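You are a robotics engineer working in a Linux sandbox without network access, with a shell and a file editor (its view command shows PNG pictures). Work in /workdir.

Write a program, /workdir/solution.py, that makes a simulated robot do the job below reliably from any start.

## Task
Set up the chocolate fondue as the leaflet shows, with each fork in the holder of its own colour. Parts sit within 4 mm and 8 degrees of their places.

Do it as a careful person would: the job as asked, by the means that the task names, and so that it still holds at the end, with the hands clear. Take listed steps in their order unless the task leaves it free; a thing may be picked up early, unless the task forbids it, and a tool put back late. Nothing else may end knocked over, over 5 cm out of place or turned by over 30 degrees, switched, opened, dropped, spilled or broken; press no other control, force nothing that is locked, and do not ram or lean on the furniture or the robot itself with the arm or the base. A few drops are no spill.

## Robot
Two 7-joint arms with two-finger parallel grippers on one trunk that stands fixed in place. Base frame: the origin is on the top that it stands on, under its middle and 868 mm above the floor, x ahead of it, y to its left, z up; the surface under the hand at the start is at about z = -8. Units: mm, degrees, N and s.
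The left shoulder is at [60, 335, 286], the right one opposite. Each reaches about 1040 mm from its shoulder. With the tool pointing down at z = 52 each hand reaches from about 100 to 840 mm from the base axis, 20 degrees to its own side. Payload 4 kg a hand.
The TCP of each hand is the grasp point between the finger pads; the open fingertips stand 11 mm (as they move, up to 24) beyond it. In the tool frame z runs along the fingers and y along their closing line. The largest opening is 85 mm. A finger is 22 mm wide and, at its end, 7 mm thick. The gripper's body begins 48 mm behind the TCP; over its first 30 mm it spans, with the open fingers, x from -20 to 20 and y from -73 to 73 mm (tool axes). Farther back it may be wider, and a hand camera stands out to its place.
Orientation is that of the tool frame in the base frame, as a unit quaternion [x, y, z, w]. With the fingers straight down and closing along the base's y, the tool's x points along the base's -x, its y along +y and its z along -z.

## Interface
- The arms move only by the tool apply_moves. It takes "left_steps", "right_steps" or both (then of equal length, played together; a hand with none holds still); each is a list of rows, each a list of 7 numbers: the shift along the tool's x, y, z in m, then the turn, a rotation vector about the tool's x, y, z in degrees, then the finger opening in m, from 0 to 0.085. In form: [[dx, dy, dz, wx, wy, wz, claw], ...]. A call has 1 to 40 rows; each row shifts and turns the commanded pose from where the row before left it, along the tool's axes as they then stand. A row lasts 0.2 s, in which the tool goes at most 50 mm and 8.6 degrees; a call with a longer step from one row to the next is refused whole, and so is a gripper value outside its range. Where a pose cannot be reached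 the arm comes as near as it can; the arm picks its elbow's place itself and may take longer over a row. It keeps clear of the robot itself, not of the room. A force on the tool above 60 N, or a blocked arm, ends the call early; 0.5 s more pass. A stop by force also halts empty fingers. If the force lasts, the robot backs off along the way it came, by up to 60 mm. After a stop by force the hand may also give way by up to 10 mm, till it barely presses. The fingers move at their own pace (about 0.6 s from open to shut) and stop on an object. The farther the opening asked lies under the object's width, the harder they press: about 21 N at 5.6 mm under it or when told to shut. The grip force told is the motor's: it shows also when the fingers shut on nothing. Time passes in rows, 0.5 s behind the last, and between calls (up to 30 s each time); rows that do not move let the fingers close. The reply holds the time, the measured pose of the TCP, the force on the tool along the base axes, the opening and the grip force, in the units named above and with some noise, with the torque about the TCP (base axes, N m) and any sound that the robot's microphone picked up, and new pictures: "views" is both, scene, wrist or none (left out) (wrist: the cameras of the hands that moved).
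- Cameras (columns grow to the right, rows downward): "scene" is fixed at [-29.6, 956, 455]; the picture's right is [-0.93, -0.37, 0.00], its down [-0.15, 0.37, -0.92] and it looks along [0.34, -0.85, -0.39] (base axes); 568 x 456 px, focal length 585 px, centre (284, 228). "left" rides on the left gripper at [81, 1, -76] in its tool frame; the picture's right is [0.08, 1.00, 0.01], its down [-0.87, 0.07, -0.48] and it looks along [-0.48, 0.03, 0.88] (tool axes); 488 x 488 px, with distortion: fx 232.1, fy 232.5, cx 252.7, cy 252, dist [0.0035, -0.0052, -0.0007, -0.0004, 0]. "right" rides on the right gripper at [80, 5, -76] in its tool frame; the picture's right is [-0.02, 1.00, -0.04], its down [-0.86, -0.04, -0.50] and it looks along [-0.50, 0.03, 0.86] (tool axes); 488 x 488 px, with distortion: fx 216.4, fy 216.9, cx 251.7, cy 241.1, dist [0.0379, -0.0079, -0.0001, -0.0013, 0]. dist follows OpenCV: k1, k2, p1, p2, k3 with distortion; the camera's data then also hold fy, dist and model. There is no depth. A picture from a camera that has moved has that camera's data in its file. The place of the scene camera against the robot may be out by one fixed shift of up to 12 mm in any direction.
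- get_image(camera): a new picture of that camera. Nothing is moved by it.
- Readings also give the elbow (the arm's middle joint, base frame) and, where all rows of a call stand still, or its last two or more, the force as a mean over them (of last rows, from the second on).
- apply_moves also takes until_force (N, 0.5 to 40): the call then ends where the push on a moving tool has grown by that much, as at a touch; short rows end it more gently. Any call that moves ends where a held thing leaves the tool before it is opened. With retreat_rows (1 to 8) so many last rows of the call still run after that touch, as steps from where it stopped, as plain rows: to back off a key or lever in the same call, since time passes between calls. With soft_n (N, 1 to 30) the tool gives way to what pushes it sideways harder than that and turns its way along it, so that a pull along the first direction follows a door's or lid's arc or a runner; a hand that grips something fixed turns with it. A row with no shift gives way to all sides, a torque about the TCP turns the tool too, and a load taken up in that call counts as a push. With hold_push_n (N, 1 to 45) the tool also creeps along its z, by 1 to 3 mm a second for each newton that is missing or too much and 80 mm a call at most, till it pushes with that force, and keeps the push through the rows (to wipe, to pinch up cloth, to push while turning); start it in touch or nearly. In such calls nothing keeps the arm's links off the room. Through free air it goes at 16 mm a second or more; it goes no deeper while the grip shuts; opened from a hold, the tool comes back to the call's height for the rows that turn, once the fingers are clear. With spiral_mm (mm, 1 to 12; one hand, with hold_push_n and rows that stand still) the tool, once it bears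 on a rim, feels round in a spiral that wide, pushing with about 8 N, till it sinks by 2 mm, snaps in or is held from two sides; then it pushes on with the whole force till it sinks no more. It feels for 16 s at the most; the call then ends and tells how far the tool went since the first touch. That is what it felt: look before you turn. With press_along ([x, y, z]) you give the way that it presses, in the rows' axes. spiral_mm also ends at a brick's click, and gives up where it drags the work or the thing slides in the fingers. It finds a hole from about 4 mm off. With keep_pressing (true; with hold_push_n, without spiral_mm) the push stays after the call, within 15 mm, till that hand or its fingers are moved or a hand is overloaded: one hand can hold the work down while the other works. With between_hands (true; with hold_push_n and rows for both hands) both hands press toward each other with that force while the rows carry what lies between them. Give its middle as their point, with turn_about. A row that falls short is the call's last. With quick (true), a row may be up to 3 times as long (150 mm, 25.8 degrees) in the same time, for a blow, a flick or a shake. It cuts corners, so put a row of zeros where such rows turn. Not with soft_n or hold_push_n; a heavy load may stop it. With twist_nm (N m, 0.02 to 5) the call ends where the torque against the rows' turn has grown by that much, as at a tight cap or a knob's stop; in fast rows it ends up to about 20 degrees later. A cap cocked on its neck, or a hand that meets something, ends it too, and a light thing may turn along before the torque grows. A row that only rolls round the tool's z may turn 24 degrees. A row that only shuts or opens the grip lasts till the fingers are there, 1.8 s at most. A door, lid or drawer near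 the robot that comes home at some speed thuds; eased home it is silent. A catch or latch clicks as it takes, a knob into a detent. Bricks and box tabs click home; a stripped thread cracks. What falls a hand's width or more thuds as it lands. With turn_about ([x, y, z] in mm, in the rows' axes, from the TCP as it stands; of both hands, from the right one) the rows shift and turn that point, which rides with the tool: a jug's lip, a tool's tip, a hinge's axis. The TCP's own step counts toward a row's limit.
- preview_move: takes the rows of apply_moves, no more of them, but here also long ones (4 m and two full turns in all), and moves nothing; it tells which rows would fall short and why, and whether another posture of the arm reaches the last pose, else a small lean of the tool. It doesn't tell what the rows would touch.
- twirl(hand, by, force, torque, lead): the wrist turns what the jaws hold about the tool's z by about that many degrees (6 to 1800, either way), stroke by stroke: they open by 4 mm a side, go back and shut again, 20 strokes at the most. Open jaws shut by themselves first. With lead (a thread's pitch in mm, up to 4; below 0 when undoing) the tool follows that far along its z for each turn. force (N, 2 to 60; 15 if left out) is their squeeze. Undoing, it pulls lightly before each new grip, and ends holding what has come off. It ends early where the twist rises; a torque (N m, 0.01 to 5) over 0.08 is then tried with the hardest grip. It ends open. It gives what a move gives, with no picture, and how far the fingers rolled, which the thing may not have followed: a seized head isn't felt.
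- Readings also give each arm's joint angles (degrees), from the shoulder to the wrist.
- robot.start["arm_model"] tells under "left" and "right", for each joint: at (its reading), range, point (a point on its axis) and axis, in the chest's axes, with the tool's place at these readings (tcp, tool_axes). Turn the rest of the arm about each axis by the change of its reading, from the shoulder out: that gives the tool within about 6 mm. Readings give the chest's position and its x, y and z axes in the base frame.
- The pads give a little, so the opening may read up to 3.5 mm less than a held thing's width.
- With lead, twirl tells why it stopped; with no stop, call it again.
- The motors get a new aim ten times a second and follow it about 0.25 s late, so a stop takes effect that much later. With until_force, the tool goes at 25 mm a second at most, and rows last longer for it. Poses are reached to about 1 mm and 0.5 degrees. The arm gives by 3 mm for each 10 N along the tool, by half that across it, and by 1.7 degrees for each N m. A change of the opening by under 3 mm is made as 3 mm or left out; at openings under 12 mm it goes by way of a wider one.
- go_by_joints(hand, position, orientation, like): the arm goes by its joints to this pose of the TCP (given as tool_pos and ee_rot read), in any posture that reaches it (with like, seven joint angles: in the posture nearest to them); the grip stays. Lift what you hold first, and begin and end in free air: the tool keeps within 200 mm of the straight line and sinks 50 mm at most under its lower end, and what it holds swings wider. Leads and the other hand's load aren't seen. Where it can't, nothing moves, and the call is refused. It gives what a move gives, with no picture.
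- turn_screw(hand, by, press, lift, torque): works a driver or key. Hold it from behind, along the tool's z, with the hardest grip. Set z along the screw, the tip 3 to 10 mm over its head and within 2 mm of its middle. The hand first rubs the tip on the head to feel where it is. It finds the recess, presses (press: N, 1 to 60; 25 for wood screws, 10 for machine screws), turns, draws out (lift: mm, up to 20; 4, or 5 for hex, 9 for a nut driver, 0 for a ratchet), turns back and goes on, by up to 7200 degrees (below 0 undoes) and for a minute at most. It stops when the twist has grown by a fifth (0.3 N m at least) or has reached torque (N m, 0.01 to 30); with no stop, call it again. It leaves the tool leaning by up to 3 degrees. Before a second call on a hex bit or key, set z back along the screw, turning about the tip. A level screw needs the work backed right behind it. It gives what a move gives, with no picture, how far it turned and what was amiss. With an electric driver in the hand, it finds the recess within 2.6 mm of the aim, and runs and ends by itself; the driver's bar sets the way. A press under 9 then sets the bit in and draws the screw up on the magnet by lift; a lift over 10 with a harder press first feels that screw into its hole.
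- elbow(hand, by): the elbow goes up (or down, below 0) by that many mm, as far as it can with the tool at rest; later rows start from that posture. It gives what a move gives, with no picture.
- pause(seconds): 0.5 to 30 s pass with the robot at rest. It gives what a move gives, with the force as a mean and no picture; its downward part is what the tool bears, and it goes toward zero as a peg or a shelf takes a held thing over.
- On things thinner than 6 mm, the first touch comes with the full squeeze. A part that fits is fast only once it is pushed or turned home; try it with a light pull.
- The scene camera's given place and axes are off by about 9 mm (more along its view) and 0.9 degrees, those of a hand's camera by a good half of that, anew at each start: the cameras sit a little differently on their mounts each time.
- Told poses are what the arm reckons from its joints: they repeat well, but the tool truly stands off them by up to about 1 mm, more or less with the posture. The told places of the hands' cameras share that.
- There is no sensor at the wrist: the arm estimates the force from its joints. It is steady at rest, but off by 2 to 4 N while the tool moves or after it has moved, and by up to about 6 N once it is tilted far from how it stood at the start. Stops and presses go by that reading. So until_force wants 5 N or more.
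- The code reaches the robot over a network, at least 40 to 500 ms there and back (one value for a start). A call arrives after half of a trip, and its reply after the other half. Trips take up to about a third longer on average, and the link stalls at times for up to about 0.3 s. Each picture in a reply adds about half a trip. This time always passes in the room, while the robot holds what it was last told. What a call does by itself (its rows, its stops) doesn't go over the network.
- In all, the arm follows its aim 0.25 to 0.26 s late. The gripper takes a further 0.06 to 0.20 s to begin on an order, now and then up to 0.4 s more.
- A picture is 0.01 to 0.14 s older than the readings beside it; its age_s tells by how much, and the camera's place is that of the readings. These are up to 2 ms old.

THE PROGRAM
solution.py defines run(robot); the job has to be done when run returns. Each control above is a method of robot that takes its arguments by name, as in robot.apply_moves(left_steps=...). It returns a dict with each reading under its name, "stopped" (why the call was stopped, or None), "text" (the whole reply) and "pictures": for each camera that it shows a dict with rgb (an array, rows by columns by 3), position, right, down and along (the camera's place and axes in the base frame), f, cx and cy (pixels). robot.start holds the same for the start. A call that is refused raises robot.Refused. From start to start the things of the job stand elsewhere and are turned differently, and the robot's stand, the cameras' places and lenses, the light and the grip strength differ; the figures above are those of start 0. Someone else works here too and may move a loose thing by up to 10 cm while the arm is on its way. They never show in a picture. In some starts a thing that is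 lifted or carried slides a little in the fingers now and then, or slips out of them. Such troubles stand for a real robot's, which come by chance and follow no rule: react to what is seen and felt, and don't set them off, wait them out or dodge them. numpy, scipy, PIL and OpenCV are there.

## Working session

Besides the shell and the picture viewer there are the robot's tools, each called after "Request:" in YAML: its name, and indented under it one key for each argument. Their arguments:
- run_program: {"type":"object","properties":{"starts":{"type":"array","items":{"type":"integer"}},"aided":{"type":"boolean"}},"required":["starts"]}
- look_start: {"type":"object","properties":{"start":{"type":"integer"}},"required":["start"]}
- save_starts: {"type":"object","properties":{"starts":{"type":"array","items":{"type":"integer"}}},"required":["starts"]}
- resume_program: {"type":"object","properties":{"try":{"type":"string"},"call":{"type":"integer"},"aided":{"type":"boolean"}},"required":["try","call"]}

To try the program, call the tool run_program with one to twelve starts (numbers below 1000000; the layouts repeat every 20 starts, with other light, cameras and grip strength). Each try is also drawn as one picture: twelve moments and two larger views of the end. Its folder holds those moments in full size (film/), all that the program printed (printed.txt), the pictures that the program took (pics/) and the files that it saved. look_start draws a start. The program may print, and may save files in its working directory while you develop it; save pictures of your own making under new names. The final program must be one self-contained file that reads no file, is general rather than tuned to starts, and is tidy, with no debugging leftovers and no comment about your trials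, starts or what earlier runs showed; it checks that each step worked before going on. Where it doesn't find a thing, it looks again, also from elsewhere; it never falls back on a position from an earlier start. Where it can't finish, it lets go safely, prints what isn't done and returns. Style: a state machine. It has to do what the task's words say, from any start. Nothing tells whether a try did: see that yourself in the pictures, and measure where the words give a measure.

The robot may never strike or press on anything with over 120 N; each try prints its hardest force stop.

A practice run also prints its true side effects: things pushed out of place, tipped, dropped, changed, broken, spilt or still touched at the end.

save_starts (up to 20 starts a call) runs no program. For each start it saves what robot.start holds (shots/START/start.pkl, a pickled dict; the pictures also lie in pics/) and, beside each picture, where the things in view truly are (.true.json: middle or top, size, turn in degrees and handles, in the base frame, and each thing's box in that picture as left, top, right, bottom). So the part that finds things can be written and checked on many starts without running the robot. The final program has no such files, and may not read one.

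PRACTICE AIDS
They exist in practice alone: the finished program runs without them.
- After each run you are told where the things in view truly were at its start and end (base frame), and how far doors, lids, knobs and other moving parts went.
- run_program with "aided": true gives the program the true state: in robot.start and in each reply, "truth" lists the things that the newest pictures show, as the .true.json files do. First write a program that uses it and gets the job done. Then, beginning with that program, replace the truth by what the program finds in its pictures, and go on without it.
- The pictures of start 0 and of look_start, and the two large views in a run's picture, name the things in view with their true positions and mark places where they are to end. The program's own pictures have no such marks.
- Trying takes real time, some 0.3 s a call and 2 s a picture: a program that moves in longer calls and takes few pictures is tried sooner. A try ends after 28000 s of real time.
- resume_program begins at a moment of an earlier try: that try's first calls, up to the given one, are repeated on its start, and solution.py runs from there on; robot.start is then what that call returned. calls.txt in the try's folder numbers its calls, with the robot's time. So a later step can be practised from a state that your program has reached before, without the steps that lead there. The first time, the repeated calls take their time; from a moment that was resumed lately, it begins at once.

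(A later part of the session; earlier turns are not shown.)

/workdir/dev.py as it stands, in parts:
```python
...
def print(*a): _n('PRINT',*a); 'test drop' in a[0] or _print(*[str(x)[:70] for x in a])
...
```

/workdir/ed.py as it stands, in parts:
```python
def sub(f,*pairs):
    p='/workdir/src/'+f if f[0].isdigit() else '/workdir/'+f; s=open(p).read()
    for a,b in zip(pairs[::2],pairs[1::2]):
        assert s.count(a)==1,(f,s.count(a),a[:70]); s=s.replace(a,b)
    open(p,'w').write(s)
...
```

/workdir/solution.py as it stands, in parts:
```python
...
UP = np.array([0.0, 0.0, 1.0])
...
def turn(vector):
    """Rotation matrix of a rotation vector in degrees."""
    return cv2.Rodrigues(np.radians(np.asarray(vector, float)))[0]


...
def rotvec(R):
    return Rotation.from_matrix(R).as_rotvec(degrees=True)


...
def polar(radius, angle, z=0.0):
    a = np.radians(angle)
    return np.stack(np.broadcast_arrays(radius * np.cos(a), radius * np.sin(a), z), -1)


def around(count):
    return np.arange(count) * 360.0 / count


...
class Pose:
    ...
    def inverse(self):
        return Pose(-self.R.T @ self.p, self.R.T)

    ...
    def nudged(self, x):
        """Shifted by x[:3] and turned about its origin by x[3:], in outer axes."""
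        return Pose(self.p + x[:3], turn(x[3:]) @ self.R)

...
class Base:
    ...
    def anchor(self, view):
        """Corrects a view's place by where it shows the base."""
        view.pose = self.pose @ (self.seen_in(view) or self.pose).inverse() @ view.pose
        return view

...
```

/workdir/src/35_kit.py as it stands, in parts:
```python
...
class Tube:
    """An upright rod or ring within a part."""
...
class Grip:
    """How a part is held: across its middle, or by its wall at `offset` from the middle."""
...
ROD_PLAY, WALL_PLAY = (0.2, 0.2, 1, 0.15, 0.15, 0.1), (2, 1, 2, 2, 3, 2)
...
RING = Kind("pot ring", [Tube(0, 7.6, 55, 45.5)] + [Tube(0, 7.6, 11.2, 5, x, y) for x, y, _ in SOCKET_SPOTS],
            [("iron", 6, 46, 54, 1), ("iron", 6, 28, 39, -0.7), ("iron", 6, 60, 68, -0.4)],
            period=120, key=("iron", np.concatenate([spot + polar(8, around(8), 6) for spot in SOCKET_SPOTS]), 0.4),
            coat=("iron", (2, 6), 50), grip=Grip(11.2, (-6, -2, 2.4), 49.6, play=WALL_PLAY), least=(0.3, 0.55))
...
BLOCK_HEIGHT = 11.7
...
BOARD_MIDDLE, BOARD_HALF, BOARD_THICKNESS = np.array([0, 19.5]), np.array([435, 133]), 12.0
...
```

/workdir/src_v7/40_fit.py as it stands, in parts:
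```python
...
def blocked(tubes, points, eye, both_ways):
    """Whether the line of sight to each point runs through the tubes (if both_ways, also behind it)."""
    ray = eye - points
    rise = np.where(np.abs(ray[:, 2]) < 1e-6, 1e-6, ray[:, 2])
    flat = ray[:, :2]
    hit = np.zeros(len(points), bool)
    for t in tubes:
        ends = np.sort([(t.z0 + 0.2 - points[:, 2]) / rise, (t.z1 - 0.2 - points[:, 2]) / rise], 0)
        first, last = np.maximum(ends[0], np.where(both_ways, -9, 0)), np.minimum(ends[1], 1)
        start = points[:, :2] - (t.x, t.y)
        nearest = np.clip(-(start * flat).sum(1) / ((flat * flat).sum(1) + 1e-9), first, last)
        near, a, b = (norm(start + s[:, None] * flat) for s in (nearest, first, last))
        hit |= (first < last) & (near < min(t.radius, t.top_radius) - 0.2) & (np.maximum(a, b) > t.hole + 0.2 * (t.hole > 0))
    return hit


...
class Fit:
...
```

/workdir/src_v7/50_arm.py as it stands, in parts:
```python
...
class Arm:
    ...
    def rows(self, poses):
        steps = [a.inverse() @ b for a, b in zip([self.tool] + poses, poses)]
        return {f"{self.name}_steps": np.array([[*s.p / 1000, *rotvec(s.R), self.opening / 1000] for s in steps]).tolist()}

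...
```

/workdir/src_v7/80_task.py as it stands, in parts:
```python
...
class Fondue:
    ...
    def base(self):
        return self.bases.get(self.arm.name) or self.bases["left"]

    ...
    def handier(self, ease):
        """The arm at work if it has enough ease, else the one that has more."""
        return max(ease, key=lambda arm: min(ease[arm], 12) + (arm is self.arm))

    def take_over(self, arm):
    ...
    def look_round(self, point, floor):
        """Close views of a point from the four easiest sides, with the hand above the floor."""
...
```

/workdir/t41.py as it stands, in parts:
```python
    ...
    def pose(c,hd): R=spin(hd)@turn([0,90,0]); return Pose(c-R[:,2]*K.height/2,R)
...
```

```bash
cd /workdir && cat src/42_tumbled.py src/45_calib.py src/70_scene.py
```

```text
# ---------------------------------------------------------------- parts that have fallen

def smoothness(view):
    """One where the picture is plain or shows a straight edge, zero on the granite's speckles."""
    return np.float32(ramp(cv2.cornerMinEigenVal(np.log(blur(view.grey, 0.7) + 12), 4), 0.003, 0.0006))


class Likeness:
    """Rates many guesses at once of where a part's middle is and which way its axis points."""
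    POINTS = 40

    def __init__(self, kind, views, known, terrain):
        self.kind, self.views, self.known, self.terrain = kind, views, known, terrain
        cloud = np.concatenate([thing.surface(2) for thing in known])
        self.clear = [v.clear_of(cloud) for v in views]
        middle = kind.height / 2 * UP
        tubes = [t for t in kind.tubes if not (t.x or t.y)]
        outlines = [outline(tubes, middle + polar(300, a)[[1, 2, 0]]) for a in range(5, 180, 10)]
        picks = [np.linspace(0, len(points) - 1, self.POINTS).astype(int) for points, _ in outlines]
        self.outlines = np.array([[p[k] - middle, p[k] + d[k] - middle] for (p, d), k in zip(outlines, picks)])
        self.probes = [(name, polar((inner + outer) / 2, around(6 if outer > 6 else 1), z) - middle, weight)
                       for name, z, inner, outer, weight in kind.probes if name != "rim"]
        self.edges = [blur(edge_field(contrast_image(v)), 1) * clear[..., None] for v, clear in zip(views, self.clear)]
        self.paints = {name: [blur(paint(v, name) * (smoothness(v) if name in ("iron", "grey") else 1), 1) * clear
                              for v, clear in zip(views, self.clear)] for name, _, _ in [kind.coat, *self.probes]}

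    def coat_at(self, points):
        return sum(v.sample(image, points) for v, image in zip(self.views, self.paints[self.kind.coat[0]]))

    def out_of_rest(self, middles, axes):
        """How far the part's axis would reach into the ground, or one half of it would hang in the air."""
        points = np.array([middles + share * self.kind.height * axes for share in (-0.5, -0.25, 0, 0.25, 0.5)])
        sunk = self.terrain.ground[Terrain.cells(points)] - points[..., 2]
        aloft = points[..., 2] - self.terrain.maps[-1][Terrain.cells(points)] - self.kind.radius
        return sunk.max(0).clip(0) + np.maximum(aloft[:3].min(0), aloft[2:].min(0)).clip(0)

    def __call__(self, middles, axes):
        total, seen = 0, 0
        for k, view in enumerate(self.views):
            toward = unit(view.pose.p - middles)
            side = unit(np.cross(axes, toward))
            facing = np.stack([np.cross(side, axes), side, axes], 1)
            aspect = np.degrees(np.arccos(0.999 * (toward * axes).sum(1))).astype(int) // 10
            pixels = view.project(middles[:, None, None] + self.outlines[aspect] @ facing[:, None])
            x, y = np.moveaxis(unit(pixels[:, 1] - pixels[:, 0]), -1, 0)
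            edges = lookup(self.edges[k], pixels[:, 0])
            total += 2 * (edges[..., 0] * (y * y - x * x) - edges[..., 1] * 2 * x * y).mean(1)
            for name, points, weight in self.probes:
                total += weight * view.sample(self.paints[name][k], middles[:, None] + points @ facing).mean(1)
            seen += lookup(view.clear + self.clear[k], pixels[:, 0]).mean(1) / 2
        return total / np.maximum(seen, 3) - 0.03 * self.out_of_rest(middles, axes)


def fallen_poses(likeness, space, count=8):
    """Likely poses, in any posture, of a part that shows its paint at some of the points of `space`."""
    dice, kind = np.random.default_rng(0), likeness.kind
    _, z, radius = kind.coat
    evidence = np.float64(likeness.coat_at(space)) ** 4 + 1e-9
    tries = 40000
    axes = unit(dice.normal(size=(tries, 3)))
    middles = (space[dice.choice(len(space), tries, p=evidence / evidence.sum())]
               - (dice.uniform(*z, (tries, 1)) - kind.height / 2) * axes
               + radius * unit(np.cross(axes, dice.normal(size=(tries, 3)))))
    scores = np.concatenate([likeness(middles[k:k + 4000], axes[k:k + 4000]) for k in range(0, tries, 4000)])
    reach = max(kind.height / 2, kind.tubes[0].radius)
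    for keep, step in zip(np.geomspace(4000, 300, 40).astype(int), np.geomspace(5, 0.5, 40)):
        best = np.argsort(-scores)[:keep]
        middles, axes, scores = middles[best], axes[best], scores[best]
        turned = unit(axes + dice.normal(0, step / reach, (keep, 3)))
        shifted = (middles + dice.normal(0, 0.4 * step, (keep, 3)) + dice.normal(0, step, (keep, 1)) * axes
                   + dice.uniform(-0.5, 0.5, (keep, 1)) * kind.height * (turned - axes))
        new = likeness(shifted, turned)
        better = new > scores
        middles[better], axes[better], scores[better] = shifted[better], turned[better], new[better]
    found = []
    while len(found) < count and scores.max() > 0:
        k = scores.argmax()
        found.append(Pose(middles[k] - kind.height / 2 * axes[k], pointing(axes[k])))
        scores[norm(middles - middles[k]) + reach * norm(axes - axes[k]) < 12] = 0
    return found


def fit_fallen(likeness, space):
    """The likeliest fit of a part in any posture."""
    kind, views, known = likeness.kind, likeness.views, likeness.known
    guesses, rated = fallen_poses(likeness, space), [(0.0, Fit(Pose(np.zeros(3))))]
    for pose in guesses + [guess @ Pose(kind.height * UP, turn([0, 180, 0])) for guess in guesses]:
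        if kind.grip.lying or pose.lean < 90:
            pose = fit(kind, pose, views, (4, 4, 4, 6, 6, 0), (4, 2.5), known).pose
            pose = turned_to_key(kind, pose, views) if kind.period > 90 else Pose(pose.p, pointing(pose.axis))
            found = fit(kind, pose, views, (4, 4, 4, 6, 6, 2), others=known)
            middle, axis = found.pose([kind.height / 2 * UP]), found.pose.axis[None]
            if found.count > 60 and likeness.out_of_rest(middle, axis)[0] < 5:
                rated.append((found.support + likeness(middle, axis)[0] / 3, found))
    top, best = max(rated, key=first)
    reversed_ratings = [rating for rating, found in rated if found.pose.axis @ best.pose.axis < -0.5]
    return replace(best, lead=top - max(reversed_ratings, default=0))
# ---------------------------------------------------------------- the granite as a calibration target

def find_granite(view, level):
    """Rough pose of the speckled slab in one picture, or None."""
    step = 1.5
    points = grid(Pose(np.array([*view.pose.p[:2], level])), 330, 330, step)
    seen = view.sample(view.clear, points) > 0.99
    shade = np.log(view.sample(view.grey, points) + 12)
    detail = blur(shade, 0.8) - blur(shade, 2.5)
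    speckle = np.minimum(*[blur(np.abs(np.gradient(detail, axis=a)), 3) for a in (0, 1)])
    speckle = speckle * cv2.erode(np.uint8(seen), np.ones((15, 15), np.uint8))
    speckle = ramp(speckle / np.quantile(speckle, 0.96), 0.25, 0.6)[::2, ::2].astype(np.float32)
    best, found = 0.6, None
    for yaw in np.arange(-180, 0, 3.0):
        local = np.abs(grid(Pose(np.zeros(3), spin(-yaw)), 180, 180, 2 * step)[..., :2])
        inside = (local < SLAB_HALF).all(-1)
        border = (local < SLAB_HALF + 18).all(-1) & ~inside
        score = cv2.filter2D(speckle, -1, np.float32(inside / inside.sum() - border / border.sum()))
        at = np.unravel_index(score.argmax(), score.shape)
        if score[at] > best:
            best, found = score[at], Pose(points[::2, ::2][at], spin(yaw))
    return found


def match_patches(reference, image, spots, half, search):
    """Where the patches of `reference` round the spots lie in `image`; NaN where unsure."""
    found = np.full((len(spots), 2), np.nan)
    for k, (x, y) in enumerate(spots):
        patch = reference[y - half:y + half + 1, x - half:x + half + 1]
        if patch.min() <= 0 or patch.std() < 0.15 * patch.mean():
            continue
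        x0, y0 = max(x - half - search, 0), max(y - half - search, 0)
        score = cv2.matchTemplate(image[y0:y + half + search + 1, x0:x + half + search + 1], patch,
                                  cv2.TM_CCOEFF_NORMED)
        _, best, _, (i, j) = cv2.minMaxLoc(score)
        if best > 0.7 and 0 < i < score.shape[1] - 1 and 0 < j < score.shape[0] - 1:
            found[k] = x0 + half + i + peak(*score[j, i - 1:i + 2]), y0 + half + j + peak(*score[j - 1:j + 2, i])
    return found


def peak(before, top, after):
    """Offset of a parabola's top from the middle one of three samples."""
    return 0.5 * (before - after) / np.minimum(before - 2 * top + after, -1e-6)


class SlabPicture:
    """The slab's top as seen from straight above, on a fixed grid."""
    STEP, HALF = 0.7, 12

    def __init__(self, pose):
        self.pose = pose
        self.points = grid(pose, *(SLAB_HALF + 22), self.STEP)
        rim = int(36 / self.STEP)
        rows, columns = self.points.shape[:2]
        self.spots = np.array([(x, y) for x in range(rim, columns - rim, 20) for y in range(rim, rows - rim, 20)])

    def of(self, view):
        return view.sample(view.grey, self.points) * (view.sample(view.clear, self.points) > 0.99)

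    def place(self, spots):
        return self.points[0, 0] + self.STEP * spots @ self.pose.R[:, :2].T

    def track(self, reference, view, search):
        """Pixels of the view that show the reference's spots."""
        return view.project(self.place(match_patches(reference, self.of(view), self.spots, self.HALF, search)))


def calibrate(views, slab):
    """Finds the camera's true mounting and the slab's height, so that all views agree on the speckles.

    Returns (mounting, each view's own small correction, height), or None if too little was matched.
    """
    mounting, own, level = np.zeros(6), np.zeros((len(views), 6)), slab.p[2]
    for search in (30, 6, 3):
        sheet = SlabPicture(Pose(np.array([*slab.p[:2], level]), slab.R))
        reference = sheet.of(views[0])
        pixels = [views[0].project(sheet.place(sheet.spots))] + [sheet.track(reference, v, search) for v in views[1:]]
        rays = np.array([v.rays(p) for v, p in zip(views, pixels)])
        rays = rays[:, np.isfinite(rays[..., 0]).sum(0) >= 3]
        seen = np.isfinite(rays[..., 0])
        if (seen.sum(1) >= 15).sum() < 4:
            return None
        rays = np.nan_to_num(rays, nan=1.0)
        slack = OWN_ERROR * (1e-3 if search > 6 else 1)

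        def misfit(x):
            for view, extra in zip(views, x[7:].reshape(-1, 6)):
                view.mount(x[:6] + extra * slack)
            hits = np.array([v.on_level(r, x[6]) for v, r in zip(views, rays)])
            weight = (800 * seen / np.array([norm(h - v.pose.p) for v, h in zip(views, hits)]))[..., None]
            mean = (hits * weight ** 2).sum(0) / (weight ** 2).sum(0)
            apart = ((hits - mean) * weight)[seen][:, :2].ravel()
            return np.concatenate([soften(apart), x[:3] / 8, x[3:6] / 0.6, x[7:]])

        x = least_squares(misfit, np.concatenate([mounting, [level], (own / slack).ravel()]), max_nfev=15).x
        mounting, level, own = x[:6], x[6], x[7:].reshape(-1, 6) * slack
        if np.median(np.abs(misfit(x))) > 2:
            return None
    return mounting, own, level


def soften(residual):
    """Makes large residuals count less than their square."""
    return residual / (1 + (residual / 2) ** 2) ** 0.25


def white_balance(views, slab):
    """Gains that make the granite grey."""
    points = grid(slab, 85, 65, 2.0)
    mean = sum((v.sample(v.rgb, points) * v.sample(v.clear, points)[..., None]).sum((0, 1)) for v in views)
    return mean.mean() / mean
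# ---------------------------------------------------------------- what is known of the table

SIGHT_LINE = turn([0, -15, 0]) @ UP     # in tool axes: where the camera looks just past the fingers


def camera_at(eye, yaw, tilt):
    R = frame(yaw, tilt)
    return Pose(np.asarray(eye, float) - R @ CAMERA_IN_TOOL, R)


def looking_at(point, distance, yaw, tilt):
    return camera_at(point - distance * frame(yaw, tilt) @ SIGHT_LINE, yaw, tilt)


def close_views(point, heading):
    """Tool poses that show a point from one side, each with the angle by which it is off the line of sight."""
    ray = frame(heading, 12) @ SIGHT_LINE
    for yaw, tilt in product(heading + around(12), (12, 0, -15, -30, -45)):
        off = np.degrees(norm(ray - frame(yaw, tilt) @ SIGHT_LINE))
        if off < 24:
            yield off, camera_at(point - 170 * ray, yaw, tilt)


class Base:
    """The granite base as one hand's camera has measured it."""

    def __init__(self, views, slab):
        found = {}
        for colour in COLOURS:
            holder = Kind("holder", BASE.tubes[:1], [(colour, 36, 5, 10, 0.6), (colour, 20, 0, 9, 0.4),
                                                     (colour, 36, 15, 20, -0.7)])
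            score, found[colour] = candidates(holder, views, slab.p, (150, 150), 1)[0]
            if score < 0.4:
                raise Trouble(f"the {colour} holder is not in sight")
        seen = np.array([found[c] for c in COLOURS])
        middle = seen.mean(0)
        ahead = np.sign((found["blue"] + found["green"] - 2 * middle) @ slab.R[:, 0])
        axes = slab.R @ np.diag([ahead, ahead, 1])
        local = (seen - middle) @ axes
        spots = np.sign(local) * np.abs(HOLDER_SPOTS[0])
        match = (local @ [1, 1j, 0]) @ (spots @ [1, -1j, 0]) / (spots ** 2).sum()
        rough = Pose(middle, axes @ spin(np.degrees(np.angle(match))))
        fits = [fit(BASE.scaled(abs(match)), rough @ Pose(np.zeros(3), spin(half_turn)), views,
                    (3, 3, 0.1, 0, 0, 2), (2, 1.2, 1), growth=0.03) for half_turn in (0, 180)]
        if fits[0].support < max(0.6, fits[1].support):
            raise Trouble("the base does not look as the leaflet shows")
        self.pose, self.size = Pose(fits[0].pose.p, spin(fits[0].pose.yaw)), abs(match) * fits[0].growth
        self.holders = dict(zip(COLOURS, spots))
        sheets = np.array([SlabPicture(self.pose).of(v) for v in views])
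        sheets = np.ma.masked_equal(sheets, 0)
        self.speckles = np.float32(np.ma.median(sheets * 128 / sheets.mean((1, 2), keepdims=True), 0).filled(0))

    def seen_in(self, view, search=8):
        """The base's pose according to one view, from its speckles; None if too few of them show."""
        pose = self.pose
        for reach in (search, 3):
            sheet = SlabPicture(pose)
            pixels = sheet.track(self.speckles, view, reach)
            good = np.isfinite(pixels[:, 0])
            if good.sum() < 10:
                return None
            rays, spots = view.rays(pixels[good]), pose.inverse()(sheet.place(sheet.spots[good]))

            def misfit(x):
                moved = pose.nudged(np.r_[x[:3], 0, 0, x[3]])
                apart = (view.on_level(rays, moved.p[2]) - moved(spots))[:, :2].ravel()
                return np.r_[soften(apart / 0.25), (moved.p[2] - self.pose.p[2]) / 0.3]

            result = least_squares(misfit, np.zeros(4))
            pose = pose.nudged(np.r_[result.x[:3], 0, 0, result.x[3]])
        return pose if np.median(np.abs(result.fun)) < 1.5 else None

    def anchor(self, view):
        """Corrects a view's place by where it shows the base."""
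        view.pose = self.pose @ (self.seen_in(view) or self.pose).inverse() @ view.pose
        return view

    @property
    def board_level(self):
        return self.pose.p[2] - SLAB_THICKNESS * self.size

    def ground(self, surroundings=False):
        """Heights of the table, the board and the slab; if asked, with room left for what stands round the board."""
        x, y, _ = np.moveaxis(self.pose.inverse()(Terrain.points()), -1, 0) / self.size
        beside, behind = np.abs(x - BOARD_MIDDLE[0]) - BOARD_HALF[0], y - BOARD_MIDDLE[1] - BOARD_HALF[1]
        on_board = (beside < 0) & (np.abs(y - BOARD_MIDDLE[1]) < BOARD_HALF[1])
        heights = np.where(on_board, 0, -BOARD_THICKNESS)
        heights = np.where(np.hypot((np.abs(x) - 116).clip(0), (np.abs(y) - 66).clip(0)) < 18, SLAB_THICKNESS, heights)
        if surroundings:
            heights = np.where((x < 0) & (beside > 39) & (y > 0), 42, heights)
            heights = np.where((x < 0) & (beside > 110), 85, heights)
            heights = np.where((behind > 15) & (x < 290), np.minimum(1.9 * (behind - 15), 270), heights)
        return np.float32(self.board_level + heights * self.size)


def find_glass(views, base):
    """The drinking glass that stands beyond the board's left end."""
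    beyond = base.pose(np.array([-520, 0, -SLAB_THICKNESS * base.size]))
    (_, point), kind = max(((candidates(kind, views, beyond, (160, 70), 1)[0], kind) for kind in GLASSES),
                           key=lambda found: found[0][0])
    return Item(kind, Pose(point))
```

```bash
cd /workdir && cat src/60_plan.py
```

```text
# ---------------------------------------------------------------- planning

RELEASE_PLAY = 12.0


def hand_points(gap):
    """Points on the hand in tool axes: (the pads, the rest of the fingers, the body)."""
    fingers = finger_bodies(gap)
    return np.concatenate(fingers[:2]), np.concatenate(fingers[2:]), np.concatenate(PALM + BEHIND_PALM)


class Terrain:
    """The height of everything on the table, as maps that are grown by several margins."""
    CORNER, CELL, SHAPE = np.array([-50.0, -750.0]), 1.5, (520, 1000)
    MARGINS = (1.5, 3, 6, 9, 15, 24)

    def __init__(self, ground, items):
        self.ground, heights = ground, ground.copy()
        for item in items:
            points = item.surface()
            np.maximum.at(heights, self.cells(points), points[:, 2])
        self.maps, done = [], 0
        for margin in self.MARGINS:
            size = 2 * round((margin - done) / self.CELL) + 1
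            heights = cv2.dilate(heights, cv2.getStructuringElement(cv2.MORPH_ELLIPSE, (size, size)))
            self.maps.append(heights + margin)
            done = margin

    @classmethod
    def cells(cls, points):
        index = np.clip(np.round((points[..., :2] - cls.CORNER) / cls.CELL).astype(int), 0, np.array(cls.SHAPE) - 1)
        return index[..., 0], index[..., 1]

    @classmethod
    def points(cls):
        index = np.stack(np.indices(cls.SHAPE), -1)
        return np.concatenate([cls.CORNER + cls.CELL * index, 0 * index[..., :1]], -1)

    def clearance(self, points):
        """The widest of the margins that the points keep from everything beside and below them."""
        cells, kept = self.cells(points), 0.0
        for margin, heights in zip(self.MARGINS, self.maps):
            if (points[:, 2] < heights[cells]).any():
                break
            kept = margin
        return kept

    def lift_needed(self, points):
        """How much higher the points must be to keep the widest margin."""
        return float((self.maps[-1][self.cells(points)] - points[:, 2]).max())


def standing_grasps(kind):
    """Ways to hold a part that is about upright: (cost, the tool's pose in the part's axes)."""
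    grip = kind.grip
    for yaw in around(48):
        wall = grip.offset * frame(yaw)[:, 1]
        if any((t.x or t.y) and norm(wall[:2] - (t.x, t.y)) < t.radius + 22 for t in kind.tubes):
            continue
        for tilt in range(-40, 41, 5):
            R, aside = frame(yaw, tilt), np.clip(0.25 * tilt, -7, 7)
            for rank, tip in enumerate(grip.tips):
                touch = wall + (tip + (PAD_HALF_WIDTH - abs(aside)) * np.sin(np.radians(abs(tilt)))) * UP
                yield 2 * rank, Pose(touch - R @ [aside, 0, tip_reach(grip.width)], R)


def lying_grasps(kind):
    """Ways to hold a fallen part with the corners of the pads, which reach a little beyond its axis."""
    grip = kind.grip
    if not grip.lying:
        return
    best, lowest, highest = grip.lying
    for yaw, tilt in product(around(12 if kind.slender else 24), range(-170, 181, 10)):
        R, a = frame(yaw, tilt), np.radians(tilt)
        for height, beyond in product(np.arange(lowest, highest + 1, 3.6), {min(11, grip.width / 2 + d) for d in (5, -2, -3.2)}):
            inset = beyond / (abs(np.sin(a)) + abs(np.cos(a)))
            touch = [np.copysign(PAD_HALF_WIDTH - inset, -np.sin(2 * a)), 0, tip_reach(grip.width) - inset]
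            yield abs(height - best) / 10 + 40 / beyond, Pose(height * UP - R @ touch, R)


def strain(arm, tool):
    """A cost that is zero where the arm reaches straight down with ease, and endless where it does not reach."""
    _, tilt, roll = angles(tool.R)
    if abs(tilt) > 62 or abs(roll) > 30:
        return np.inf
    lifted = tool.moved(min(80 + tool.p[2], 330 - tool.p[2]) * UP)
    ease = min(arm.ease(tool), arm.ease(tool.moved(70 * UP)), max(arm.ease(lifted) + 5, 2))
    slant = 0.003 * tilt ** 2 + 0.005 * max(tilt, 0) ** 2 + 0.01 * roll ** 2
    return np.inf if ease < 2 else slant + 0.02 * max(0, 22 - ease) ** 2


def crowding(terrain, tool, hand):
    """A cost for the hand's nearness to things, endless where it would touch them."""
    pads, fingers, body = (terrain.clearance(tool(points)) for points in hand)
    return 12 / pads + 30 / fingers + 60 / body if pads and fingers >= 3 and body >= 3 else np.inf


def distrust(tool, failed):
    """A cost for each tool pose like this one that did not work."""
    return sum(8 for other in failed if norm(rotvec(other.R.T @ tool.R)) < 25)


@dataclass
class Plan:
    """How one arm takes an item to its place."""
    cost: float
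    arm: Arm
    item: Item
    held: Pose      # the tool, in the part's axes
    opening: float
    place: Pose     # where the part is to end


def resting_places(arms, terrain, base, kind, lean):
    """Free poses on the board for a part that stands upright, lies along the board or is upside down.

    Unless it is upright, a hand must have room to take it there at a slant, from over its top end.
    """
    body, hand = Item(kind, Pose(np.zeros(3))).surface(5), hand_points(kind.grip.width + 24)
    slants = [frame(base.pose.yaw + yaw, tilt) for yaw in (0, 180) for tilt in (-50, 50)]
    raised = kind.grip.width / 2 if lean == 90 else kind.height / 2
    for x, y, side in product(range(-405, 406, 30), range(-80, 121, 33), {lean, -lean % 360}):
        R = base.pose.R @ turn([0, side, 0])
        middle = base.pose(np.array([x, y, -SLAB_THICKNESS]) * base.size) + raised * UP
        pose = Pose(middle - kind.height / 2 * R[:, 2], R)
        tools = [Pose(pose(kind.grip.lying[0] * UP) + 6 * UP - 20 * slant[:, 2], slant)
                 for slant in slants if slant[:2, 2] @ pose.axis[:2] < 0.1]
        if terrain.clearance(pose(body) + 10 * UP) >= 9 and (not lean or any(
                strain(arm, tool) + crowding(terrain, tool, hand) < 45 for tool, arm in product(tools, arms))):
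            yield pose


def best_place(arm, terrain, held, targets, hand):
    """Of the part's poses that will do, the best for a tool at `held` in the part's axes: (cost, pose)."""
    best = np.inf, None
    for cost, k in sorted((strain(arm, target @ held), k) for k, target in enumerate(targets)):
        if cost >= best[0]:
            break
        cost += crowding(terrain, (targets[k] @ held).moved(6 * UP), hand)
        if cost < best[0]:
            best = cost, targets[k]
    return best


def plan_grasps(arm, item, terrain, targets, failed):
    """Some cheap and different ways to pick the item up and to set it down at one of the targets."""
    grip, options = item.kind.grip, []
    shut_pads = hand_points(grip.width)[0]
    for cost, held in (standing_grasps if item.pose.lean < 45 else lying_grasps)(item.kind):
        pick = item.pose @ held
        cost += strain(arm, pick)
        if cost < np.inf and terrain.clearance(pick(shut_pads) + UP):
            cost += distrust(pick, failed)
            options += [(cost + extra, held, min(grip.width + spare, 85)) for spare, extra in ((24, 0), (13, 3), (7, 14))]
    hands = {opening: hand_points(opening) for opening in {o[2] for o in options}}
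    picks = [(cost + crowding(terrain, item.pose @ held, hands[opening]), held, opening)
             for cost, held, opening in options]
    plans, releasing = [], hand_points(grip.width + RELEASE_PLAY)
    for cost, held, opening in sorted(picks, key=first):
        if cost == np.inf or len(plans) == 12:
            break
        if all(norm(rotvec(plan.held.R.T @ held.R)) > 12 for plan in plans):
            more, target = best_place(arm, terrain, held, targets, releasing)
            if target:
                plans.append(Plan(cost + more, arm, item, held, opening, target))
    return plans


def plan_shoves(arm, item, terrain, floor, failed):
    """Ways to push an item into the open with the shut fingers, but not below the floor: (cost, arm, tool, shift)."""
    hand, body = hand_points(0), item.surface(4) - item.middle
    core = item.pose(item.pose.inverse()(item.surface(4)) * (0.4, 0.4, 1))
    hold = core[(core - item.pose.p) @ item.pose.axis >= min(item.kind.grip.lying, default=0)]
    heading = np.degrees(np.arctan2(item.pose.axis[1], item.pose.axis[0]))
    floor = min(floor, terrain.ground[Terrain.cells(item.middle)]) - 1
    for angle, distance in product(heading + around(8), (25, 50, 90)):
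        way, side = polar(1, angle), polar(1, angle + 90)
        path = np.outer(np.linspace(0, distance, 7), way)
        if not all(terrain.clearance(core + shift + 3 * UP) for shift in path[1:]) \
                or terrain.ground[Terrain.cells(item.middle + path[-1])] < floor:
            continue
        hemmed = np.mean(terrain.maps[-2][Terrain.cells(hold + path[-1])] - Terrain.MARGINS[-2] > hold[:, 2])
        strip = body[np.abs(body @ side) < 11]
        rear = strip[strip @ way < (strip @ way).min() + 3].mean(0)
        for yaw, tilt, aside in product(angle + around(4), (0, -25, 25), (0, -5, 5)):
            R = frame(yaw, tilt)
            tool = Pose(item.middle + rear - 17 * way + aside * side - 3 * UP - R @ (tip_reach(0) * UP), R)
            tool = tool.moved(PAD_HALF_WIDTH * np.sin(np.radians(abs(tilt))) * UP)
            cost = strain(arm, tool) + 100 * hemmed + 0.1 * distance + abs(aside) + 4 * distrust(tool, failed)
            if cost < np.inf:
                yield cost + max(crowding(terrain, tool.moved(shift), hand) for shift in path), arm, tool, path[-1]


def route(arm, terrain, start, goal, body, floor):
    """Stances that take the tool up, across and down to the goal, with all of `body` above the floor."""
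    def crossing(via):
        flat = [np.r_[s[:2], 0, s[3:]] for s in (start, via, goal)]
        level = max(max(terrain.lift_needed(points), floor - points[:, 2].min())
                    for points in (pose(body) for pose in [pose_of(flat[0])] + sweep(flat, 25)))
        stances = [np.r_[s[:2], max(s[2], level), s[3:]] for s in (start, via, goal)]
        ease = min((arm.ease(pose) for pose in sweep(stances, 25)), default=90)
        return 30 * max(0, 8 - ease), level + 0.3 * (via[0] - middle[0]), stances

    middle = (start + goal) / 2
    ways = [crossing(middle)]
    if ways[0][0] > 0:
        ways += [crossing(np.r_[middle[:3] + (ahead, 0, 0), start[3:] + share * (goal[3:] - start[3:])])
                 for ahead in (0, 50, 110) for share in (0, 0.5, 1)]
    return min(ways, key=lambda way: way[0] + way[1])[2] + [goal]
```

```bash
cd /workdir && ls runs/026_start121 runs/026_start121/film; ls runs/026_start121/pics | tail -5; cat rep.py; cat runs/026_start121/printed.txt | head; ls runs/007_start13 runs/007_start13/pics | head -20; df -h . | tail -1
```

```text
runs/026_start121:
calls.txt
film
film.png
log.pkl
log.txt
pics
printed.txt
solution.py

runs/026_start121/film:
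00_0s.png
01_40s.png
02_91s.png
03_142s.png
04_210s.png
05_297s.png
06_367s.png
07_513s.png
08_709s.png
09_877s.png
10_1029s.png
11_1145s.png
549_right.png
552_right.json
552_right.png
555_right.json
555_right.png
"""rep.py RUN..: slides, slips, final offsets"""
from off import *
import sys,glob
NM=lambda st:{'burner cup':'cup','fuel tub':'fuel','pot':'chocolate pot'}.get(st,st.replace('fork','dip').rstrip(' 123'))
for d in sorted(sum((glob.glob(f'runs/{a}*') for a in sys.argv[1:]),[])):
    D=pickle.load(open(d+'/log.pkl','rb')); p,R,s=D['bases']['left']; b=Pose(p,R); ref=None; o=[]; last={}; lastc=None
    for step,state,h,e in D['log']:
        tool=Pose(np.array(e[h+'_tool_pos']),Rotation.from_quat(e[h+'_ee_rot']).as_matrix())
        if e['stopped'] and 'left the tool' in e['stopped']: o.append(f"SLIP {step}/{state}#{e['n']} z{tool.p[2]:.0f}"); ref=None
        if not e['pictures']: continue
        for t in e.get('truth') or []: last[t['name']]=t
        T=[t for t in e.get('truth') or [] if step and NM(step) in t['name'] and 'centre' in t]
        if not T: continue
        t=min(T,key=lambda t:norm(tool.p-t['centre'])); c=tool.inverse()(t['centre'])
        if state=='grasp': ref=c
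        elif state in('lift','carry','seat') and ref is not None and norm(c-ref)>2.5: o.append(f"slide {step}/{state}#{e['n']} {(c-ref).round().astype(int)} tilt{t['tilt']}"); ref=c
    f=[]
    for c in COLOURS:
        t=last.get(c+' dipping fork')
        if t:
            l=b.inverse()(np.array(t['centre'])); f.append(f"{norm(np.abs(l[:2])-np.abs(HOLDER_SPOTS[0,:2])*s):.1f}/{t['tilt']}")
    print(d[5:],'forks',' '.join(f),'|','; '.join(o))
The fondue is set up.
runs/007_start13:
calls.txt
film.png
log.pkl
printed.txt
solution.py
/dev/vda        252G   13G   69G  16% /ls: cannot access 'runs/007_start13/pics': No such file or directory
```

```bash
cd /workdir && awk 'length>120 {print FILENAME":"FNR":"$0}' src/*.py; python3 - <<'P'
import ast,re,collections
s=open('/workdir/core.py').read(); t=ast.parse(s)
names=collections.Counter(re.findall(r'[A-Za-z_]\w*',s))
for n in ast.walk(t):
    if isinstance(n,(ast.FunctionDef,ast.ClassDef)) and names[n.name]<2: print('unused def',n.name)
    if isinstance(n,ast.Name) and isinstance(n.ctx,ast.Store) and names[n.id]<2: print('unused name',n.id)
    if isinstance(n,ast.FunctionDef):
        loads={m.id for m in ast.walk(n) if isinstance(m,ast.Name) and isinstance(m.ctx,ast.Load)}
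        for m in ast.walk(n):
            if isinstance(m,ast.Name) and isinstance(m.ctx,ast.Store) and m.id not in loads and m.id!='_': print('unused local',n.name,m.id)
        for a in n.args.args:
            if a.arg not in loads and a.arg not in('self','cls'): print('unused arg',n.name,a.arg)
P
```

```text
src/35_kit.py:32:    play: tuple = (1.5, 0.3, 1.5, 0.4, 2, 0.4)      # how much it may settle in the fingers, along and about the tool's axes
src/35_kit.py:105:           coat=("iron", (15, 85), 0), grip=Grip(14.8, (35, 44, 54, 64), lying=(58, 14, 86), play=ROD_PLAY), least=(0.3, 0.48))
src/35_kit.py:131:                      + [Tube(0, BLOCK_HEIGHT, 7, x=x - 295, y=y + 65) for r in (40, 50, 60) for x, y, _ in polar(r, around(4))])
src/40_fit.py:77:        hit |= (first < last) & (near < min(t.radius, t.top_radius) - 0.2) & (np.maximum(a, b) > t.hole + 0.2 * (t.hole > 0))
src/40_fit.py:86:        circles = {(t.z0, t.radius), (t.z1, t.top_radius), (t.z0, t.hole), (t.z1, t.hole)} | {(t.z1, r) for r in t.marked}
src/40_fit.py:172:                rows.append(np.column_stack([normals @ pivot.R, np.cross(arm, normals) @ pivot.R, (arm * normals).sum(1)]))
src/40_fit.py:185:        result = Fit(pivot @ Pose(drift[:3].copy(), turn(np.degrees(drift[3:6]))) @ on_pivot, support, count, 1 + drift[6])
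src/50_arm.py:79:        return {f"{self.name}_steps": np.array([[*s.p / 1000, *rotvec(s.R), self.opening / 1000] for s in steps]).tolist()}
src/60_plan.py:75:        for height, beyond in product(np.arange(lowest, highest + 1, 3.6), {min(11, grip.width / 2 + d) for d in (5, -2, -3.2)}):
src/60_plan.py:154:            options += [(cost + extra, held, min(grip.width + spare, 85)) for spare, extra in ((24, 0), (13, 3), (7, 14))]
src/80_task.py:35:    ASIDES = ((0, 0), (0, 0), (2, 0), (-2, 0), (4, 0), (0, 0), (-4, 0), (0, 2), (0, -2),       # along and across the pads
src/80_task.py:85:        """A route that stays above every loose part which someone could have pushed into it, even if the load slides."""
src/80_task.py:143:            starts = [rim.nudged(np.r_[0, 0, 0, lean]) @ rim.inverse() @ item.pose for lean in (0 * UP, *polar(3.5, around(6)))]
src/80_task.py:165:        self.take_over(self.arms.get(zone) or self.handier({arm: min(map(arm.ease, stations)) for arm in self.arms.values()}))
src/80_task.py:181:        """The ground, raised where no part is looked for: at the arms' columns and round the board, where the leaflet is."""
src/80_task.py:191:        levels = base.board_level + np.array([0, BLOCK_HEIGHT if kind.name == RING.name else -BOARD_THICKNESS]) * base.size
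src/80_task.py:470:        self.in_hand = self.grasped = Pose(miss.p * (1, 0, 1), turn(rotvec(miss.R) * (0, 1, 0))) @ self.plan.held.inverse()
src/80_task.py:573:        views = [self.base.anchor(view) for view in self.look_round(self.base.pose(120 * UP), self.base.pose.p[2] + 200)]
unused def __matmul__
unused def __post_init__
```

```bash
cd /workdir && python3 - <<'P'
from ed import *
sub('35_kit.py',
"    play: tuple = (1.5, 0.3, 1.5, 0.4, 2, 0.4)      # how much it may settle in the fingers, along and about the tool's axes",
"    play: tuple = (1.5, 0.3, 1.5, 0.4, 2, 0.4)      # how it may settle in the fingers, along and about the tool's axes",
"""           coat=("iron", (15, 85), 0), grip=Grip(14.8, (35, 44, 54, 64), lying=(58, 14, 86), play=ROD_PLAY), least=(0.3, 0.48))""",
"""           coat=("iron", (15, 85), 0),
           grip=Grip(14.8, (35, 44, 54, 64), lying=(58, 14, 86), play=ROD_PLAY), least=(0.3, 0.48))""",
"""                      + [Tube(0, BLOCK_HEIGHT, 7, x=x - 295, y=y + 65) for r in (40, 50, 60) for x, y, _ in polar(r, around(4))])""",
"""                      + [Tube(0, BLOCK_HEIGHT, 7, x=x - 295, y=y + 65)
                         for r in (40, 50, 60) for x, y, _ in polar(r, around(4))])""")
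sub('40_fit.py',
"""        first, last = np.maximum(ends[0], np.where(both_ways, -9, 0)), np.minimum(ends[1], 1)""",
"""        enter, leave = np.maximum(ends[0], np.where(both_ways, -9, 0)), np.minimum(ends[1], 1)""",
"""+ 1e-9), first, last)""","""+ 1e-9), enter, leave)""",
"""for s in (nearest, first, last))""","""for s in (nearest, enter, leave))""",
"""        hit |= (first < last) & (near < min(t.radius, t.top_radius) - 0.2) & (np.maximum(a, b) > t.hole + 0.2 * (t.hole > 0))""",
"""        through_hole = np.maximum(a, b) <= t.hole + 0.2 * (t.hole > 0)
        hit |= (enter < leave) & (near < min(t.radius, t.top_radius) - 0.2) & ~through_hole""",
"""        circles = {(t.z0, t.radius), (t.z1, t.top_radius), (t.z0, t.hole), (t.z1, t.hole)} | {(t.z1, r) for r in t.marked}""",
"""        circles = {(t.z0, t.radius), (t.z0, t.hole)} | {(t.z1, r) for r in (t.top_radius, t.hole, *t.marked)}""",
"""                rows.append(np.column_stack([normals @ pivot.R, np.cross(arm, normals) @ pivot.R, (arm * normals).sum(1)]))""",
"""                rows.append(np.c_[normals @ pivot.R, np.cross(arm, normals) @ pivot.R, (arm * normals).sum(1)])""",
"""        result = Fit(pivot @ Pose(drift[:3].copy(), turn(np.degrees(drift[3:6]))) @ on_pivot, support, count, 1 + drift[6])""",
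"""        change = Pose(drift[:3].copy(), turn(np.degrees(drift[3:6])))
        result = Fit(pivot @ change @ on_pivot, support, count, 1 + drift[6])""")
sub('50_arm.py',
"""        return {f"{self.name}_steps": np.array([[*s.p / 1000, *rotvec(s.R), self.opening / 1000] for s in steps]).tolist()}""",
"""        rows = np.array([[*s.p / 1000, *rotvec(s.R), self.opening / 1000] for s in steps])
        return {f"{self.name}_steps": rows.tolist()}""")
sub('60_plan.py',
"""    best, lowest, highest = grip.lying
""","""    best, lowest, highest = grip.lying
    reaches = {min(11, grip.width / 2 + d) for d in (5, -2, -3.2)}
""",
"""product(np.arange(lowest, highest + 1, 3.6), {min(11, grip.width / 2 + d) for d in (5, -2, -3.2)}):""",
"""product(np.arange(lowest, highest + 1, 3.6), reaches):""",
"""            options += [(cost + extra, held, min(grip.width + spare, 85)) for spare, extra in ((24, 0), (13, 3), (7, 14))]""",
"""            options += [(cost + extra, held, min(grip.width + spare, 85))
                        for spare, extra in ((24, 0), (13, 3), (7, 14))]""")
sub('80_task.py',
"""    ASIDES = ((0, 0), (0, 0), (2, 0), (-2, 0), (4, 0), (0, 0), (-4, 0), (0, 2), (0, -2),       # along and across the pads
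              (6, 0), (-6, 0), (3, 1.5), (-3, 1.5), (3, -1.5), (-3, -1.5), (0, 0))""",
"""    ASIDES = ((0, 0), (0, 0), (2, 0), (-2, 0), (4, 0), (0, 0), (-4, 0),     # along and across the pads
              (0, 2), (0, -2), (6, 0), (-6, 0), (3, 1.5), (-3, 1.5), (3, -1.5), (-3, -1.5), (0, 0))""",
'''"""A route that stays above every loose part which someone could have pushed into it, even if the load slides."""''',
'''"""A route that stays above any loose part that someone could push into it, even if the load slides."""''',
"""            starts = [rim.nudged(np.r_[0, 0, 0, lean]) @ rim.inverse() @ item.pose for lean in (0 * UP, *polar(3.5, around(6)))]""",
"""            starts = [rim.nudged(np.r_[0, 0, 0, lean]) @ rim.inverse() @ item.pose
                      for lean in (0 * UP, *polar(3.5, around(6)))]""",
"""        self.take_over(self.arms.get(zone) or self.handier({arm: min(map(arm.ease, stations)) for arm in self.arms.values()}))""",
"""        ease = {arm: min(map(arm.ease, stations)) for arm in self.arms.values()}
        self.take_over(self.arms.get(zone) or self.handier(ease))""",
'''"""The ground, raised where no part is looked for: at the arms' columns and round the board, where the leaflet is."""''',
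'''"""The ground, raised where no part is looked for: at the arms' columns and at what stands round the board."""''',
"""        levels = base.board_level + np.array([0, BLOCK_HEIGHT if kind.name == RING.name else -BOARD_THICKNESS]) * base.size
""",
"""        other_level = BLOCK_HEIGHT if kind.name == RING.name else -BOARD_THICKNESS
        levels = base.board_level + np.array([0, other_level]) * base.size
""",
"""        self.in_hand = self.grasped = Pose(miss.p * (1, 0, 1), turn(rotvec(miss.R) * (0, 1, 0))) @ self.plan.held.inverse()""",
"""        along_pads = Pose(miss.p * (1, 0, 1), turn(rotvec(miss.R) * (0, 1, 0)))
        self.in_hand = self.grasped = along_pads @ self.plan.held.inverse()""",
"""        views = [self.base.anchor(view) for view in self.look_round(self.base.pose(120 * UP), self.base.pose.p[2] + 200)]""",
"""        views = self.look_round(self.base.pose(120 * UP), self.base.pose.p[2] + 200)
        views = [self.base.anchor(view) for view in views]""")
P
./build.sh; awk 'length>120' solution.py
timeout 300 python3 t35.py 0 026_start12
```

```text
026_start125 ['leg[ 0. -1.  3.]'] []
```

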